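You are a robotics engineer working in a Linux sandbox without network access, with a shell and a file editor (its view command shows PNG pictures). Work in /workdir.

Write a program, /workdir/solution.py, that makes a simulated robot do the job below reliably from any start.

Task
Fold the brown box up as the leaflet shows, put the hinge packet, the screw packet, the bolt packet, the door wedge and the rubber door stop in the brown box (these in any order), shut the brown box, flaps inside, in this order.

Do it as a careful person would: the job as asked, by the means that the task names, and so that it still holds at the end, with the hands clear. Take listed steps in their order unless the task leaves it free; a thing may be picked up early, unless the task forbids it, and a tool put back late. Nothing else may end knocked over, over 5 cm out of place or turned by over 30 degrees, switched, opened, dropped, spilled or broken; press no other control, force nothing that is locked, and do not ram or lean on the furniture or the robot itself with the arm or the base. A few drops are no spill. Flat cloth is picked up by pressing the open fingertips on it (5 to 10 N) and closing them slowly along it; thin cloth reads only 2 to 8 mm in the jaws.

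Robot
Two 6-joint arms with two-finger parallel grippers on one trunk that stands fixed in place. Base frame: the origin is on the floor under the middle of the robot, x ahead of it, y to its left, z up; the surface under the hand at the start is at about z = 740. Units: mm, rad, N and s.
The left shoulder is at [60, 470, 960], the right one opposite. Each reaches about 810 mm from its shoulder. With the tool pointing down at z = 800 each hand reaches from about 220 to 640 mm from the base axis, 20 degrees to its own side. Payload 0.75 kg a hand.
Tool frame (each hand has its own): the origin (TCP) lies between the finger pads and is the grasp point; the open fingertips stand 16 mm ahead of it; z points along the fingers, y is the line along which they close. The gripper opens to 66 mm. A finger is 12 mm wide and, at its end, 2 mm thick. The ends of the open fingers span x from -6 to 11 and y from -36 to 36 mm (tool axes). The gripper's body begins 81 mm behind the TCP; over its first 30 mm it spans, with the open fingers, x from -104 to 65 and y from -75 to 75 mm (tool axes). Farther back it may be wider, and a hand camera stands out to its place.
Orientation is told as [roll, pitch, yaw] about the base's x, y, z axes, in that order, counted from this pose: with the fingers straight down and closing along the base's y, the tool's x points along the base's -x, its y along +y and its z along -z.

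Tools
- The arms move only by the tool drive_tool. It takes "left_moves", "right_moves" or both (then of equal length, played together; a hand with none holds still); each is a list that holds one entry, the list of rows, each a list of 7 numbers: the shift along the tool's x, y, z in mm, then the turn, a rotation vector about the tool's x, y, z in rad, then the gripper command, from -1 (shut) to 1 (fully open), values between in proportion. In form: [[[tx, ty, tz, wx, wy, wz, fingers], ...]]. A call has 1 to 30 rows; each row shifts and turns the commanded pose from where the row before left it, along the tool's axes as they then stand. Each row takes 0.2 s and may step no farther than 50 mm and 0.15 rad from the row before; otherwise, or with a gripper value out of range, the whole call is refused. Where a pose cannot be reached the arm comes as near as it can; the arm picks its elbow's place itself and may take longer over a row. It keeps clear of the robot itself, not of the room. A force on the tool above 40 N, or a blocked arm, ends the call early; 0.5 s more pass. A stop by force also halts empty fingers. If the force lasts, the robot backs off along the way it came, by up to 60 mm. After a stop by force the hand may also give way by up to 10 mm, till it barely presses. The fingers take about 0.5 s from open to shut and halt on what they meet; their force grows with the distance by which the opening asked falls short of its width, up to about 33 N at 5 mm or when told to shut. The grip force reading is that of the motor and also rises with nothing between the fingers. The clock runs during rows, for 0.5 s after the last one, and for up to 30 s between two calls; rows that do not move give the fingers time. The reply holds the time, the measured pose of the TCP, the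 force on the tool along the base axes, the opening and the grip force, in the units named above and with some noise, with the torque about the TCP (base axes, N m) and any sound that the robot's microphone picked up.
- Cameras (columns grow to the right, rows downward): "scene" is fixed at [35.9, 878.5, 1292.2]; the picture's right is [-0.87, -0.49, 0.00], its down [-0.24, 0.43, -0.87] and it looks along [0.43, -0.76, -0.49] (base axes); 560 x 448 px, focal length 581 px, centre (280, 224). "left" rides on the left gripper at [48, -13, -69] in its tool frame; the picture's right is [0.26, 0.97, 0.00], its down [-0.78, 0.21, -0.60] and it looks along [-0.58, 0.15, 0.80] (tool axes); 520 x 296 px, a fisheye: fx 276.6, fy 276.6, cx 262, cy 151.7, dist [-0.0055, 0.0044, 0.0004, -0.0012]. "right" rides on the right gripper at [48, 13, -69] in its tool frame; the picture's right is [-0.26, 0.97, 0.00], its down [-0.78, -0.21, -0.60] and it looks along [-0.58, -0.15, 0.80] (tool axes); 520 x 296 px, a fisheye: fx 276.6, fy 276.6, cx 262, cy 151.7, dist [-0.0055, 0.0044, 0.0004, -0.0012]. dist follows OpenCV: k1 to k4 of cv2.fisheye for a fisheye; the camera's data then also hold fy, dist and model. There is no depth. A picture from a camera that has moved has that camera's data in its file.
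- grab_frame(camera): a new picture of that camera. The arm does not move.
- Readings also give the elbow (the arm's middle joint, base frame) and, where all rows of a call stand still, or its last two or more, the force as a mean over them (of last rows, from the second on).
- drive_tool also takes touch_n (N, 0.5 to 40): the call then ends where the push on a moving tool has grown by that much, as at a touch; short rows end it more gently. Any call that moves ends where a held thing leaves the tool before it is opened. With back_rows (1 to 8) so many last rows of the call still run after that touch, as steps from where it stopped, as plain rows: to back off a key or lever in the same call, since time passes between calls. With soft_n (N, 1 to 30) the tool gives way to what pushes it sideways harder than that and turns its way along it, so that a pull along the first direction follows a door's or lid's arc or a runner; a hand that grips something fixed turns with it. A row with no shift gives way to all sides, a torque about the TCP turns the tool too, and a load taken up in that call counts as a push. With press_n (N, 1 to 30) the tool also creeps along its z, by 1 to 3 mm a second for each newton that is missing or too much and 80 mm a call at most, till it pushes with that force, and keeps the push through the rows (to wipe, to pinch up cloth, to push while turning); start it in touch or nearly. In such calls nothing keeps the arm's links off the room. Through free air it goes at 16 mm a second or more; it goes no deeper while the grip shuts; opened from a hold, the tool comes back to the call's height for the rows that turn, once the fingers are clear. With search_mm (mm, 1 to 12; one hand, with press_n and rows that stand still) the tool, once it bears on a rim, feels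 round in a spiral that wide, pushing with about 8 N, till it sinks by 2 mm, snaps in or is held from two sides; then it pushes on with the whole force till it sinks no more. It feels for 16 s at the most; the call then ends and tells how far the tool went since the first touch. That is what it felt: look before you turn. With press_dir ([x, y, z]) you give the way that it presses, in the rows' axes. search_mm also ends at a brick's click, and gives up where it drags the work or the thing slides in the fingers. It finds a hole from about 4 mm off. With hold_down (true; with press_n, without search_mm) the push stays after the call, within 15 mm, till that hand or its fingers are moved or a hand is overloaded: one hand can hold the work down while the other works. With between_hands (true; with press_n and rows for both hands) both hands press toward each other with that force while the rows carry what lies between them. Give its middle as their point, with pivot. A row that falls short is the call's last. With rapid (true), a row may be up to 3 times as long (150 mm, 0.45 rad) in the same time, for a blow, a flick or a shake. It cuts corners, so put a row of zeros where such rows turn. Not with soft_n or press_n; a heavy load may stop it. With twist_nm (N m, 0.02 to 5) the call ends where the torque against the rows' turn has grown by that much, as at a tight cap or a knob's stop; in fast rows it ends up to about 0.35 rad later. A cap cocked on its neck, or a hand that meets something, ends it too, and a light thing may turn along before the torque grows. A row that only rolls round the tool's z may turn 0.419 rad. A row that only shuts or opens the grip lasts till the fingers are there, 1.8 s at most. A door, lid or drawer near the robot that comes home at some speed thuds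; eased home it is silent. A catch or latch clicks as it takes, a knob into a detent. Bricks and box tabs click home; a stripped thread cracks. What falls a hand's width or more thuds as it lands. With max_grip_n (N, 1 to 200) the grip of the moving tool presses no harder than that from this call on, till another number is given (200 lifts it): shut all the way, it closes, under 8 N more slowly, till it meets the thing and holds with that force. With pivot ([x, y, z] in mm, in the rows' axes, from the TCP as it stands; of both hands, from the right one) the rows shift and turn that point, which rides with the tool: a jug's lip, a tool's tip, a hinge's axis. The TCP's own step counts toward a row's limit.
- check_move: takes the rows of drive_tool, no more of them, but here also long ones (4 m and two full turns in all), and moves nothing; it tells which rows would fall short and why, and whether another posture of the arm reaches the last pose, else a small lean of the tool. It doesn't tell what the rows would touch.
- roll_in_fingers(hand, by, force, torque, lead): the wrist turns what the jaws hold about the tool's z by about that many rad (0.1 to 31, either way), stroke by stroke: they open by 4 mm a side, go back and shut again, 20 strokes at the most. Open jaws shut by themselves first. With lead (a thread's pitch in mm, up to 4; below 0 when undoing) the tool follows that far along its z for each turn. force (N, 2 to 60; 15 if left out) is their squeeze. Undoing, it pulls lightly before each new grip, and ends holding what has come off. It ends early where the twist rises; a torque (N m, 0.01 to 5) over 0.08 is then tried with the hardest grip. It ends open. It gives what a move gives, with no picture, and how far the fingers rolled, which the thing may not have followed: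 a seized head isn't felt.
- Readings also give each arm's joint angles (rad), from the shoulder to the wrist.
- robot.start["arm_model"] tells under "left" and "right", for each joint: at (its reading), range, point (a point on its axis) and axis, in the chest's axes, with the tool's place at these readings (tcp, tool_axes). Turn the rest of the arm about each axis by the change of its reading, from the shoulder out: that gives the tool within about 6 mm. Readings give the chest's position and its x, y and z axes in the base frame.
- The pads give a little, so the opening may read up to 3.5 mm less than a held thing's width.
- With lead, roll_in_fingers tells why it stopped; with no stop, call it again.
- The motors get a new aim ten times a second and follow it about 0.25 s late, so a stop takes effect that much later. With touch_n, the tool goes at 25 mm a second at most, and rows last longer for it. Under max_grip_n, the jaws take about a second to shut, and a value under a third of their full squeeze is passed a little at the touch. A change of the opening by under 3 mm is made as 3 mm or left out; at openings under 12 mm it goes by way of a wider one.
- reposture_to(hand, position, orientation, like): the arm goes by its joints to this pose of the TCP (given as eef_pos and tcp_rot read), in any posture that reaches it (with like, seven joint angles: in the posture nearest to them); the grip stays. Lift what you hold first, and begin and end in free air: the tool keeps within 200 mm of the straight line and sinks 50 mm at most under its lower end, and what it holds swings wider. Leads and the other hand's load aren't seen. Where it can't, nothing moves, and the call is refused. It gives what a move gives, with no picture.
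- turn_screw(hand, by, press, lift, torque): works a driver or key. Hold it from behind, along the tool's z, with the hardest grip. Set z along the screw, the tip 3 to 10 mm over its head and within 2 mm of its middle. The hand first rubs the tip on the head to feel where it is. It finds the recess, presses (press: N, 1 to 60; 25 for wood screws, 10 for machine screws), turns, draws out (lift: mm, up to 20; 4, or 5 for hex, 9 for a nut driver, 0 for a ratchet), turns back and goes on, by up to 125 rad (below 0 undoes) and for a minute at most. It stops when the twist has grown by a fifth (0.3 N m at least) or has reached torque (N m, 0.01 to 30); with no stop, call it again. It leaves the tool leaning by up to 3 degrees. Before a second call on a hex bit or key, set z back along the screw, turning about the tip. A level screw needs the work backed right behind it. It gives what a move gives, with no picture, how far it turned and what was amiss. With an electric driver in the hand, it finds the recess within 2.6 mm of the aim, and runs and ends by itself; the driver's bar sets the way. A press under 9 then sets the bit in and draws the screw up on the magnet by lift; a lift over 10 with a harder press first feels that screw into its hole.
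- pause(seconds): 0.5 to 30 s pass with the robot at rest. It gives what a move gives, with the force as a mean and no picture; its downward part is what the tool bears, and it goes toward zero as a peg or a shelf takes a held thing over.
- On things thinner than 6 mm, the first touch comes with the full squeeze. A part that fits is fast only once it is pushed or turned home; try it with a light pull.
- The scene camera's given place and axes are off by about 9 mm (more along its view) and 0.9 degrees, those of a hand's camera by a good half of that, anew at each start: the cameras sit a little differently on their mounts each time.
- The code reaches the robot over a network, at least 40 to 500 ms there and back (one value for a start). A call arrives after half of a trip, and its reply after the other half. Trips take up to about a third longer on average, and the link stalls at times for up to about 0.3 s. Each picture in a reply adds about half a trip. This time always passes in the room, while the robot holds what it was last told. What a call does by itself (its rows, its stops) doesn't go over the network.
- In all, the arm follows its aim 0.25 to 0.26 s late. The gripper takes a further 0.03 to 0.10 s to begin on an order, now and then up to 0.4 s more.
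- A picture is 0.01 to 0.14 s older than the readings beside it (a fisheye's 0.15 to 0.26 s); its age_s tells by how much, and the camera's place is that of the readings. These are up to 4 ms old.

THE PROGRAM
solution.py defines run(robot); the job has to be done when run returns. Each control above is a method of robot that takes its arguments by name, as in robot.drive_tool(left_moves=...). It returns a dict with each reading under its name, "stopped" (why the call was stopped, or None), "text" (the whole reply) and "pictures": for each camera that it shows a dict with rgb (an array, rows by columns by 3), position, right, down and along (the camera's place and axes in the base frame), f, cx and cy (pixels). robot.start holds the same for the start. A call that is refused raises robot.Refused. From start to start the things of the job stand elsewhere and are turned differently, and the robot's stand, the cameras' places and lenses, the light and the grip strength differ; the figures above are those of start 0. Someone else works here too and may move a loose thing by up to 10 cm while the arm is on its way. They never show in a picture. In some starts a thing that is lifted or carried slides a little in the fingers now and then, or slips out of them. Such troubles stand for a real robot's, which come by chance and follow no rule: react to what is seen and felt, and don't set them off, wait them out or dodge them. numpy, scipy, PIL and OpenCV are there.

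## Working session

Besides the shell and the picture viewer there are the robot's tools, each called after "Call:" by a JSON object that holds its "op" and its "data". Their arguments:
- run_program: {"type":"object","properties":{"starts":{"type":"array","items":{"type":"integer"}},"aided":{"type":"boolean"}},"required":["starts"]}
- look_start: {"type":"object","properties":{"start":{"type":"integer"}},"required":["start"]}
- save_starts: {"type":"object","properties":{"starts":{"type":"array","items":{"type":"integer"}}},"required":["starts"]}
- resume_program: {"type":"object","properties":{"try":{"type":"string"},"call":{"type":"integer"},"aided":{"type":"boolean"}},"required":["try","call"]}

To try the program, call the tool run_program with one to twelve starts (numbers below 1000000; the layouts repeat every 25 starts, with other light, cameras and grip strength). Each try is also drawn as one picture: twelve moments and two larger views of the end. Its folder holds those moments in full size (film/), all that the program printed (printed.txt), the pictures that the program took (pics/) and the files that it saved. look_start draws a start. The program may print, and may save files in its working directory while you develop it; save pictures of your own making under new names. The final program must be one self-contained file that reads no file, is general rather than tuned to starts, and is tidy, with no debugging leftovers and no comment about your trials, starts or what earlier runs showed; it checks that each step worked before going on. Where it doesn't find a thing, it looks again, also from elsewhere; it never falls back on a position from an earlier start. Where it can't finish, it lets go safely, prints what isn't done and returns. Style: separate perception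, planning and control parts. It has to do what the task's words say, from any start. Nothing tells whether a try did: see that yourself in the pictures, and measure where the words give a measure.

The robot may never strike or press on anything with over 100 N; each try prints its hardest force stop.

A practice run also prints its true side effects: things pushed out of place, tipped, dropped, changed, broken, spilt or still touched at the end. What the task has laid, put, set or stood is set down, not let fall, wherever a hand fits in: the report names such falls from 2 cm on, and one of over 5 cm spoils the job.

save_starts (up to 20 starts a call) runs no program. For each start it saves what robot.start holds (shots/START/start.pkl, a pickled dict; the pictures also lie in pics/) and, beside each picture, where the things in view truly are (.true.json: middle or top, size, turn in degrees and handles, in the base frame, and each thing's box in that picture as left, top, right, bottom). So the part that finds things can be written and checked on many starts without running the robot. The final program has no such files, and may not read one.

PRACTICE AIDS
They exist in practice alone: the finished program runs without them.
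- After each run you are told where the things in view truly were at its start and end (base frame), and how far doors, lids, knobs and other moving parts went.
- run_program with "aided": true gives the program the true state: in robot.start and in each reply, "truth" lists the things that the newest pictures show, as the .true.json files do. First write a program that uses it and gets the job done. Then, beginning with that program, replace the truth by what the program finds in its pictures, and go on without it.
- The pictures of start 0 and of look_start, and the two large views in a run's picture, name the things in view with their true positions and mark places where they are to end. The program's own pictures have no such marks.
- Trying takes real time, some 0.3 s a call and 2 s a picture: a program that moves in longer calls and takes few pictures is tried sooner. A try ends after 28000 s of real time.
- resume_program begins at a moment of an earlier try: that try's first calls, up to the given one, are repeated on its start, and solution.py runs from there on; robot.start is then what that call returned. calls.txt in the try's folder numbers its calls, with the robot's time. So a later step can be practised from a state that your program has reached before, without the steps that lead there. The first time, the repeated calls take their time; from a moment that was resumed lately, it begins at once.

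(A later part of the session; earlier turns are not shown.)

```bash
cd /workdir; wc -l src/*; cat mk.sh; cat src/h_job*
```

```text
   202 src/a_head.py
   173 src/c_model.py
   391 src/d_vision.py
   616 src/e_plan.py
   232 src/f_control.py
   567 src/h_job.py
  2181 total
#!/bin/bash
# mk.sh [harness] [python settings] [run folder pattern] [stage]
cd /workdir; cat src/*.py > dev/prog.py; cp dev/prog.py solution.py
if [ -n "$1" ]; then
 cat dev/$1.py >> solution.py; echo -e "CHEAT=False; UPTO=99; SKIP=(); STATE=None\n$2" >> solution.py
 [ -n "$3" ] && python3 - "$3" "$4" <<'P'
import sys,glob,pickle,base64
r=sorted(glob.glob('/workdir/runs/'+sys.argv[1]+'*'))[-1]; k=int(sys.argv[2]); n,b,*x=pickle.load(open(r+'/log.pkl','rb'))[1][k if k<20 else 1000+k]; k=x[0] if x else k
open('/workdir/solution.py','a').write('STATE=(%d,%d,%r)\n'%(k,n,base64.b64encode(b))); print(r,'call',n)
P
fi
python3 -m py_compile solution.py


# ======================================================================================
# The job
# ======================================================================================

# Where the box stands for each kind of work: x, and y toward the shoulder of the hand on its front wall's side.
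AT_FRONT, FOR_BACK_EARS, AT_BACK, FOR_PACKING, FOR_SHUTTING = (395, 60), (382, -25), (395, -25), (388, 20), (400, 5)

# Where each fitting goes, for a box whose lid points to the robot's right: x, y and the turn of its length.
PLACES = {'hinge packet': (58, -19, 90), 'bolt packet': (3, -19, 90), 'screw packet': (-52, -19, 90),
          'door wedge': (-28, 50, 0), 'rubber door stop': (52, 48, 0)}


class Job:
    """The steps of the task. Each looks at what it has done and tries again where that falls short."""

    def __init__(self, robot):
        self.rig = Rig(robot)
        self._box = None
        self.near = 1                   # the sign of the box's side that faces the robot
        self.holder = None              # the hand that holds the box still
        self.fittings = {}              # those that are still to be packed, as last seen
        self.packed = {}                # those in the box, with their poses in its frame

    @property
    def box(self):
        return self._box

    @box.setter
    def box(self, box):
        self._box, self.rig.obstacle = box, footprint(box)

    @property
    def front(self):
        """The hand on the front wall's side."""
        return self.rig.hands[self.near < 0]

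    @property
    def back(self):
        return self.rig.hands[self.near > 0]

    def other(self, hand):
        return self.rig.hands[hand is self.rig.left]

    def angle(self, hinge):
        return self.box.angles.get(hinge, 0.0)

    def expect(self, angles):
        self.box = Box(self.box.pose, {**self.box.angles, **angles})

    def station(self, place):
        return Pose.on_table(place[0], place[1] * self.near, 90 + 90 * self.near)

    # ---- Moving about

    def rise(self, hand, height):
        lift = height - hand.goal.point[2]
        if lift > 0:
            inward = unit((hand.arm.shoulder - hand.goal.point) * (1, 1, 0)) * max(0, hand.arm.stretch(tool_of(hand.goal)) - 550)
            hand.play(hand.script().by(UP * min(lift, 45)).by(UP * max(0, lift - 45) + inward))

    def park(self, hand):
        rest = vec(340, 400 * hand.arm.side, 970)
        if np.linalg.norm(hand.goal.point - rest) > 1:
            self.rise(hand, TABLE + 70)
            hand.play(Script(BASE, rest, DOWN))

    def use(self, hand):
        """Get the other hand out of the way, unless it holds the box."""
        if self.other(hand) is not self.holder:
            self.park(self.other(hand))
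        return hand

    def let_go(self, hand):
        """Open the fingers and back off along them."""
        script = hand.script()
        script.to(force=0 * UP, opening=min(OPEN, max(36, hand.reading('width') + 12)), rows=3)
        hand.play(script.by(UP * 8, pace=0.2).by(unit(UP - script.last.axes[:, 2]) * 60).call())
        hand.carrying = 0.0
        if hand is self.holder:
            self.holder = None

    def release(self):
        if self.holder:
            self.let_go(self.holder)

    def hold(self, hand, script):
        self.use(hand)
        self.holder = hand
        hand.play(script)

    def recover(self):
        """After a mishap: both hands off the work and out of the way."""
        for hand in self.rig.hands:
            hand.queue = []
            tip = hand.tool.outward(TIP)
            if tip[2] < max(TABLE + 70, headroom(self.rig.obstacle, tip)) or hand is self.holder:
                self.let_go(hand)
        self.holder = None
        for hand in self.rig.hands:
            self.park(hand)

    def until(self, done, act, tries, what, recheck=None):
        """Repeat an action till its aim is reached; after a mishap `recheck` finds out how things stand."""
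        for _ in range(tries):
            if done():
                return
            try:
                act()
            except Trouble as trouble:
                print(f'{what}: {trouble}')
                self.recover()
                if recheck:
                    recheck()
        if not done():
            raise Trouble(what + ' did not succeed')

    def fold(self, hand, hinge, least, act, tries):
        """Work on a crease till it stays at an angle; `least` gives that angle for each try, the last for all further."""
        aims = list(np.atleast_1d(least))

        def attempt():
            if len(aims) > 1:
                aims.pop(0)
            act()

        def recheck():
            middle = Shape(self.box.angles).places[hinge].outward(PANELS[hinge].outline).mean(0)
            self.look(hand, middle * (0.6, 0.8, 0), PANELS[hinge].outward, [between(hinge, 0, 110)])

        self.until(lambda: self.angle(hinge) > aims[0], attempt, tries, 'folding the ' + hinge, recheck)

    # ---- Seeing the box

    def view(self, hand, frame, target, axes, distance, both_rolls=True):
        self.use(hand)
        hand.play(plan_look(hand.arm, frame, vec(*target), axes, distance, hand.joints[5] / 2, both_rolls))
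        return hand.view()

    def look(self, hand, target, closing=X, doubts=(), along=-UP):
        """Find the box and the angles in doubt; look from farther off if it is not where it should be."""
        for distance, shift in ((280, 24), (360, 48), (420, 130)):
            view = self.view(hand, self.box.pose, target, tool_axes(along, closing), distance)
            fit = locate_box(view, self.box, doubts, shift)
            if fit.support > 0.7 and fit.count > 25:
                self.box = fit.box
                return view
            closing = np.cross(UP, closing)
        raise Trouble('the box is not to be seen')

    def calibrate(self):
        """Find the blank, and by looking at it from many sides how both arms misread their poses."""
        self.rig.together({hand: Script(BASE, (340, 400 * hand.arm.side, 970), DOWN) for hand in self.rig.hands})
        calibration = Calibration([hand.arm for hand in self.rig.hands])
        for hand in self.rig.hands:
            for x, y in ((350, 30), (400, 120), (400, -60)):
                view = self.view(hand, BASE, (x, y * hand.arm.side, TABLE), DOWN, 400)
                fit = track_flat_blank(view, calibration.blank, 56) if calibration.blank else None
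                if not fit or fit.support < 0.75:
                    fit = find_flat_blank(view)
                if fit.support > 0.75 and fit.count > 60:
                    calibration.add(view, fit)
                    break
            else:
                raise Trouble('the flat box is not to be seen')
            for count, script in enumerate(plan_calibration(hand.arm, calibration.blank, 8)):
                hand.adopt()
                hand.play(script)
                view = hand.view()
                fit = track_flat_blank(view, calibration.blank, 42 if count < 4 else 21)
                if fit.support > 0.75 and fit.count > 35:
                    calibration.add(view, fit)
            calibration.add_fingertips(hand.arm)
            hand.adopt()
        self.box = Box(calibration.blank, {})
        self.near = 1 if abs(self.box.pose.yaw) > 90 else -1

    # ---- Folding

    def arrange(self, place, hand, plan=lambda box: None):
        """Drag the box to a station, or as near to it as lets a plan be carried out, unless it stands well."""
        def works(pose):
            try:
                plan(Box(pose, self.box.angles))
            except OutOfReach:
                return False
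            return True

        def stands_well():
            off = self.station(place).inverse().then(self.box.pose)
            return abs(off.origin[0]) < 32 and abs(off.origin[1]) < 22 and abs(off.yaw) < 6 and works(self.box.pose)

        for _ in range(3):
            if stands_well():
                return
            self.release()
            spots = {shift: self.station((place[0] + shift, place[1])) for shift in range(-30, 37, 6)}
            good = {shift for shift, spot in spots.items() if works(spot)}
            best = min(list(spots)[1:-1], key=lambda shift: abs(shift) - 100 * (shift in good)
                       - 30 * len(good & {shift - 6, shift + 6}))
            for dragger in (hand, self.other(hand)):
                try:
                    script = plan_drag(dragger.arm, self.box, spots[best])
                    break
                except OutOfReach:
                    continue
            else:
                return
            self.use(dragger).play(script)
            self.box = Box(spots[best], self.box.angles)
            self.look(hand, (0, -30 if hand is self.front else 110, 0))

    def stroke(self, hand, flap, angle, peak):
        """One stroke on a flap that lies on the table or leans over it; returns how far it was bent."""
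        pinch = plan_pinch(hand.arm, self.box.pose, flap, angle, peak)
        self.use(hand).play(pinch)
        stand = stand_for(flap, angle)
        if angle < 33:
            stand = np.clip(hand.reading('width') + 0.5 - reach_of(flap, angle), stand - 7, stand + 5)
        hand.play(add_stroke(hand.script(self.box.pose), flap, angle, stand, peak))
        return sum(crease_stroke(flap.length, angle, stand, peak), [])[-1][1]

    def crease(self, hand, hinge, along, peak, place=None):
        """A stroke on a flap, with the box at a station if one is given, and a look at the result."""
        flap = flap_of(hinge, along)
        if place:
            self.arrange(place, hand, lambda box: plan_pinch(hand.arm, box.pose, flap, max(0, self.angle(hinge)), peak))
        angle = max(0, self.angle(hinge))
        rest = max(angle, rest_after(self.stroke(hand, flap, angle, peak)))
        self.expect({hinge: rest})
        self.look(hand, flap.hinge, flap.outward, [between(hinge, max(0, angle - 10), rest + 15)],
                  -UP - flap.outward * 0.3 * (rest < 55))

    def crease_first_side(self):
        """Work on whichever side can be reached where the blank lies."""
        for side in sorted((self.near, -self.near), key=lambda side: -round(self.angle(sided('side', side)) / 10)):
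            for hand, along in sorted(((self.front, -60), (self.back, 60)), key=lambda choice: np.linalg.norm(
                    self.box.pose.outward(Y * choice[1]) - choice[0].arm.shoulder)):
                try:
                    return self.crease(hand, sided('side', side), along, 160)
                except OutOfReach:
                    continue
        raise OutOfReach('no side of the blank can be reached')

    def raise_sides(self):
        hand, helper = self.front, self.back
        sides = [sided('side', side) for side in (self.near, -self.near)]

        def overbend(name):
            def plan(box):
                return plan_overbend(hand.arm, box.pose, flap_of(name, -30), self.angle(name))

            self.arrange(AT_FRONT, hand, plan)
            if not self.holder:
                self.hold(helper, plan_hold(helper.arm, self.box.pose, 150, Y * 0.4))
                self.look(hand, (0, -40, 0))
            hand.play(plan(self.box))
            self.expect({name: 87})
            self.look(hand, (0, -40, 0), doubts=[between(name, 70, 100)])

        self.until(lambda: max(map(self.angle, sides)) > 60, self.crease_first_side, 12, 'raising a side',
                   lambda: self.look(hand, (0, 0, 0), doubts=[between(name, 0, 80) for name in sides]))
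        for name in sides:
            self.fold(hand, name, 60, lambda: self.crease(hand, name, -60, 160, AT_FRONT), 12)
        for name in sides:
            self.fold(hand, name, (84, 84, 82, 79), lambda: overbend(name), 5)
        self.release()

    def fold_ears(self, end):
        """The two ears at the back (1) or at the front (-1)."""
        hand, place = (self.back, FOR_BACK_EARS) if end > 0 else (self.front, AT_FRONT)
        helper = self.other(hand)

        def fold(side, name):
            self.arrange(place, hand, lambda box: plan_ear(hand.arm, box, side, end, 168))
            if not self.holder:
                self.hold(helper, plan_hold(helper.arm, self.box.pose, -35 if end > 0 else 150, -Y * 0.4 * end))
                self.look(hand, (0, 80 * end, 10))
            hand.play(plan_ear(hand.arm, self.box, side, end, 168))
            self.expect({name: 86})
            self.look(hand, (0, 80 * end, 10), doubts=[between(name, 0, 115)])

        for side in (self.near, -self.near):
            name = sided('back ear' if end > 0 else 'front ear', side)
            self.fold(hand, name, (78, 78, 72), lambda: fold(side, name), 5)
        self.release()

    def roll_front_wall(self):
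        hand, helper = self.front, self.back
        hinges = ('front wall', 'wall top', 'inner wall')
        rolled_up = dict(zip(hinges, (90, 87, 93)))

        def folds():
            return self.angle('wall top') + self.angle('inner wall')

        def look_at_top():
            options = [dict(zip(hinges, (0, total * 0.8, total * 0.2))) for total in range(0, 50, 3)]
            self.look(hand, (0, -140, 0), X, [options], -UP + Y * 0.3)

        def crease():
            flap = flap_of('wall top', 0)
            self.arrange(AT_FRONT, hand, lambda box: plan_pinch(hand.arm, box.pose, flap, 0, 130))
            self.stroke(hand, flap, max(0, folds()), 130)
            look_at_top()

        def look_at_wall():
            options = [dict(zip(hinges, (wall, total * share, total * (1 - share)))) for wall in range(0, 61, 10)
                       for total, share in ((15, 0.9), (30, 0.8), (50, 0.7), (75, 0.6), (100, 0.5), (115, 0.45))]
            self.look(hand, (0, -70, 20), doubts=[[rolled_up] + options])

        def roll():
            def plan(box):
                return plan_roll(hand.arm, box.pose, self.angle('front wall'), folds())

            self.arrange(AT_FRONT, hand, plan)
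            self.hold(helper, plan_hold(helper.arm, self.box.pose, 35, Y * 0.6, 36))
            self.look(hand, (0, -130, 0))
            hand.play(plan(self.box))
            self.release()
            self.expect(rolled_up)
            look_at_wall()
            for _ in range(2):
                if self.rig.clicks < 2 and self.angle('front wall') > 80:
                    hand.play(plan_seat_tabs(hand.arm, self.box.pose))
                    look_at_wall()

        self.until(lambda: folds() > 13, crease, 6, 'creasing the top of the front wall', look_at_top)
        self.until(lambda: self.angle('front wall') > 80, roll, 4, 'rolling the front wall', look_at_wall)
        if self.rig.clicks < 2:
            print('The front wall stands, but its tabs have not been heard to click home.')

    def fold_lid_flaps(self):
        for name, along, peak, least in ((sided('lid wing', self.near), 24, 175, (90, 90, 90, 90, 90, 90, 86)),
                                         (sided('lid wing', -self.near), 34, 175, (90, 90, 90, 90, 90, 90, 90, 90, 86)),
                                         ('lid flap', 0, 128, 58)):
            self.fold(self.back, name, least, lambda: self.crease(self.back, name, along, peak, AT_BACK), 12)

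    def steady(self):
        self.hold(self.front, plan_steady(self.front.arm, self.box, self.near))

    def look_at_lid(self):
        """With the lid anywhere between lying and upright."""
        options = [{'back wall': wall, 'lid': lid} for wall in range(0, 61, 5) for lid in range(0, wall + 1, 8)]
        self.look(self.front, (0, 60, 40), X, [options])

    def raise_back_wall(self):
        def lift():
            self.arrange(FOR_SHUTTING, self.front, lambda box: plan_break_back_wall(self.back.arm, box, self.near))
            if not self.holder:
                self.steady()
                self.look(self.back, (0, 190, 0))
            self.back.play(plan_break_back_wall(self.back.arm, self.box, self.near))
            self.expect({'back wall': 22})
            self.look(self.back, (0, 170, 40), doubts=[between('back wall', 0, 50)])

        def stand_up():
            if not self.holder:
                self.arrange(FOR_SHUTTING, self.front)
                self.steady()
            script = push_lid(plan_raise_lid(self.back.arm, self.box, 112).call(), 112, 45, 0)
            self.back.play(script.by(Y * 50).by(UP * 60))
            self.expect({'back wall': 44, 'lid': 4})
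            self.release()
            self.look_at_lid()

        self.until(lambda: self.angle('back wall') > 14, lift, 4, 'lifting the lid', self.look_at_lid)
        self.until(lambda: self.angle('back wall') > 33, stand_up, 3, 'raising the back wall', self.look_at_lid)

    def shut(self):
        front, back = self.front, self.back

        def look():
            options = [{'back wall': wall, 'lid': lid} for wall in (45, 55, 70, 88) for lid in range(wall - 45, wall + 6, 6)]
            self.look(front, (0, -40, 40), X, [options], back_ray(-60))

        def attempt():
            self.arrange(FOR_SHUTTING, front)
            self.steady()
            back.play(plan_raise_lid(back.arm, self.box, 135))
            self.release()
            front.play(Script(self.box.pose, (0, -150, 130), from_the_front(45)))
            back.play(push_lid(back.script(self.box.pose), 135, 157, 3))
            self.holder = back
            self.expect({'back wall': 89, 'lid': 67})
            fit = locate_box(front.view(), self.box, [between('lid', 55, 75), between('lid flap', 50, 90)], 18)
            if fit.support > 0.6:
                self.box = fit.box
            front.play(plan_tuck(front.arm, self.box))
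            lid = self.angle('lid')
            self.rig.together({front: follow_flap(front.script(self.box.pose), self.box, lid, lid + 12),
                               back: push_lid(back.script(self.box.pose), 157, 169, 4)})
            front.play(front.script(self.box.pose).by((0, -12, 4), force=0 * UP, pace=0.3).by((0, -50, 40)))
            script = push_lid(back.script(self.box.pose), 169, 181, 8).to(rows=2).call()
            back.play(script.to(force=0 * UP).by(UP * 20, pace=0.15).by(UP * 80))
            self.holder = None
            self.expect({'back wall': 88, 'lid': 91, 'lid flap': 86})
            look()

        self.until(lambda: self.angle('back wall') + self.angle('lid') > 174, attempt, 3, 'shutting the lid', look)

    # ---- The fittings

    def hand_for(self, fitting):
        return min(self.rig.hands, key=lambda hand: np.linalg.norm(fitting.pose.origin - hand.arm.shoulder))

    def survey(self, names):
        """Look over the table till the named fittings are found."""
        missing = set(names)
        for name in names:
            self.fittings.pop(name, None)
        for x, y, closing in ((430, 400, X), (330, 400, Y), (560, 330, Y), (450, 280, -X), (450, 520, X), (540, 80, Y), (330, 100, Y)):
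            for hand in self.rig.hands:
                if any((name in PACKETS) == (hand is self.rig.left) for name in missing) or (missing and y < 300):
                    view = self.view(hand, BASE, (x, y * hand.arm.side, TABLE), tool_axes(-UP, closing), 380)
                    for name in list(missing):
                        fitting = find_fitting(view, name)
                        if fitting:
                            self.fittings[name] = fitting
                            missing.remove(name)
        if missing:
            raise Trouble('not to be seen: ' + ', '.join(sorted(missing)))

    def examine(self, name):
        """Take a close look at a fitting, and look for it anew if it has gone."""
        for _ in range(3):
            if name not in self.fittings:
                self.survey([name])
            known = self.fittings.pop(name)
            hand = self.hand_for(known)
            for distance in (170, 300):
                view = self.view(hand, BASE, known.pose.origin + UP * 10, tool_axes(-UP, known.pose.axes[:, 1]), distance)
                fitting = find_fitting(view, name, known.pose.origin[2])
                if fitting:
                    self.fittings[name] = fitting
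                    if np.linalg.norm(fitting.pose.origin - known.pose.origin) < 40:
                        return fitting
                    break
        raise Trouble(f'the {name} is not to be seen from close by')

    def others(self, name):
        """The corners of all other fittings."""
        return ([fitting.corners for fitting in self.fittings.values() if fitting.name != name]
                + [self.box.pose.outward(fitting.corners) for fitting in self.packed.values()])

    def is_inside(self, fitting):
        x, y, _ = self.box.pose.inward(fitting.corners).T
        return np.abs(x).max() < SIDE_X + 4 and -END_Y < y.min() and y.max() < END_Y + 2

    def set_down(self, hand, script, careful=True):
        """Carry what the hand holds to where a script ends, and let go of it if it is at the right height."""
        self.rise(hand, script.goals[-1].point[2] + 36)
        hand.play(script)
        if hand.reading('width') < hand.carrying - 9:
            raise Slipped('the fitting is no longer in the fingers')
        if careful and hand.miss[2] > 12:
            raise Trouble('the fitting has landed on something')
        opening, hand.carrying = min(OPEN, hand.carrying + 9), 0.0
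        hand.play(hand.script().to(opening=opening, rows=3).by(UP * 25, pace=0.4).by(UP * 50))

    def transfer(self, name, targets, height):
        """Pick a fitting up and set it down in one of the target poses; True if that is done."""
        fitting = self.examine(name)
        hand = self.hand_for(fitting)
        obstacles = self.others(name) + (walls_of(self.box) if self.is_inside(fitting) else [])
        try:
            move = plan_transfer(hand.arm, fitting, targets(fitting), obstacles, height)
        except OutOfReach:
            return self.is_inside(fitting) or self.draw_near(hand, fitting)
        hand.play(move.pick)
        if hand.miss[2] > 7:
            raise Trouble('a finger has landed on something')
        hand.play(hand.script().grip())
        if abs(hand.reading('width') - move.width + 2) > 6:
            raise Trouble(f'the {name} is not in the fingers')
        hand.carrying = move.width
        try:
            self.set_down(hand, move.place)
        except Slipped:
            self.fittings[name] = fitting._replace(pose=Pose(vec(*hand.tool.origin[:2], TABLE), fitting.pose.axes))
            raise
        except Trouble:
            self.set_down(hand, move.put_back, careful=False)
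            raise
        self.fittings[name] = fitting._replace(pose=move.target)
        return True

    def draw_near(self, hand, fitting):
        """Slide a fitting that cannot be taken where it lies toward the middle of the hand's reach."""
        way = unit((vec(400, 430 * hand.arm.side, 0) - fitting.pose.origin) * (1, 1, 0))
        obstacles = self.others(fitting.name) + [footprint(self.box)]
        shifts = [turn(UP, angle) @ way * length for length in (110, 70) for angle in (0, 20, -20, 40, -40)]

        def room(shift):
            swept = np.vstack([fitting.corners + shift / 3, fitting.corners + shift])
            return min(20, *(gap(swept, obstacle) for obstacle in obstacles))

        shift = max(shifts, key=room)
        hand.play(plan_draw(hand.arm, fitting, shift))
        self.fittings[fitting.name] = fitting._replace(pose=Pose(fitting.pose.origin + shift, fitting.pose.axes))

    def work_zone(self):
        flat = [self.box.pose] + [self.station(place) for place in (AT_FRONT, AT_BACK)]
        return np.vstack([*(footprint(Box(pose, {})) for pose in flat), self.station(AT_FRONT).outward([(-20, -215, 0), (20, -215, 0)])])

    def clear_table(self):
        """Move the fittings that lie where the blank and the hands will be."""
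        zone = self.work_zone()

        def parking(fitting):
            side = self.hand_for(fitting).arm.side
            spots = [Pose.on_table(x, y * side, yaw) for x in range(300, 541, 20) for y in range(320, 541, 20)
                     for yaw in ((90, -90) if fitting.name in PACKETS else (0, 180))]

            def cost(spot):
                corners = fitting._replace(pose=spot).corners
                room = min(gap(corners, zone) - 10, *(gap(corners, other) for other in self.others(fitting.name)))
                return 30 * max(0, 40 - room) + np.linalg.norm(spot.origin - fitting.pose.origin)

            return sorted(spots, key=cost)[:2]

        self.survey(list(STANCES))
        for name in sorted(STANCES, key=lambda name: -gap(self.fittings[name].corners, zone)):
            self.until(lambda: name in self.fittings and gap(self.fittings[name].corners, zone) > 28,
                       lambda: self.transfer(name, parking, 40), 5, f'moving the {name} aside')
        self.look(self.front, (0, 0, 0))

    def pack(self):
        def targets(fitting):
            x, y, yaw = PLACES[fitting.name]
            return [self.box.pose.then(Pose(vec(x * self.near, y, 2 * CARD), turn(UP, yaw + flip))) for flip in (0, 180)]

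        def put(name):
            self.arrange(FOR_PACKING, self.front)
            if self.transfer(name, targets, 62):
                fitting = self.fittings[name]
                view = self.look(self.front, (0, 0, 10))
                self.fittings[name] = fitting = find_fitting(view, name, TABLE + 2 * CARD) or fitting
                if self.is_inside(fitting):
                    self.packed[name] = self.fittings.pop(name)._replace(pose=self.box.pose.inverse().then(fitting.pose))

        for name in PLACES:
            self.until(lambda: name in self.packed, lambda: put(name), 6, f'packing the {name}', self.look_at_lid)

    def steps(self):
        return [('find the box', self.calibrate),
                ('make room for folding', self.clear_table),
                ('raise the sides', self.raise_sides),
                ('fold the back ears in', lambda: self.fold_ears(1)),
                ('fold the front ears in', lambda: self.fold_ears(-1)),
                ('roll the front wall', self.roll_front_wall),
                ('fold the wings and the flap of the lid', self.fold_lid_flaps),
                ('raise the back wall and the lid', self.raise_back_wall),
                ('put the fittings in the box', self.pack),
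                ('shut the box', self.shut)]


def run(robot):
    job = Job(robot)
    steps = job.steps()
    try:
        while steps:
            steps[0][1]()
            steps.pop(0)
    except (Trouble, robot.Refused) as trouble:
        print(f'Stopped: {trouble}. Not done: ' + '; '.join(name for name, _ in steps))
    job.recover()
```

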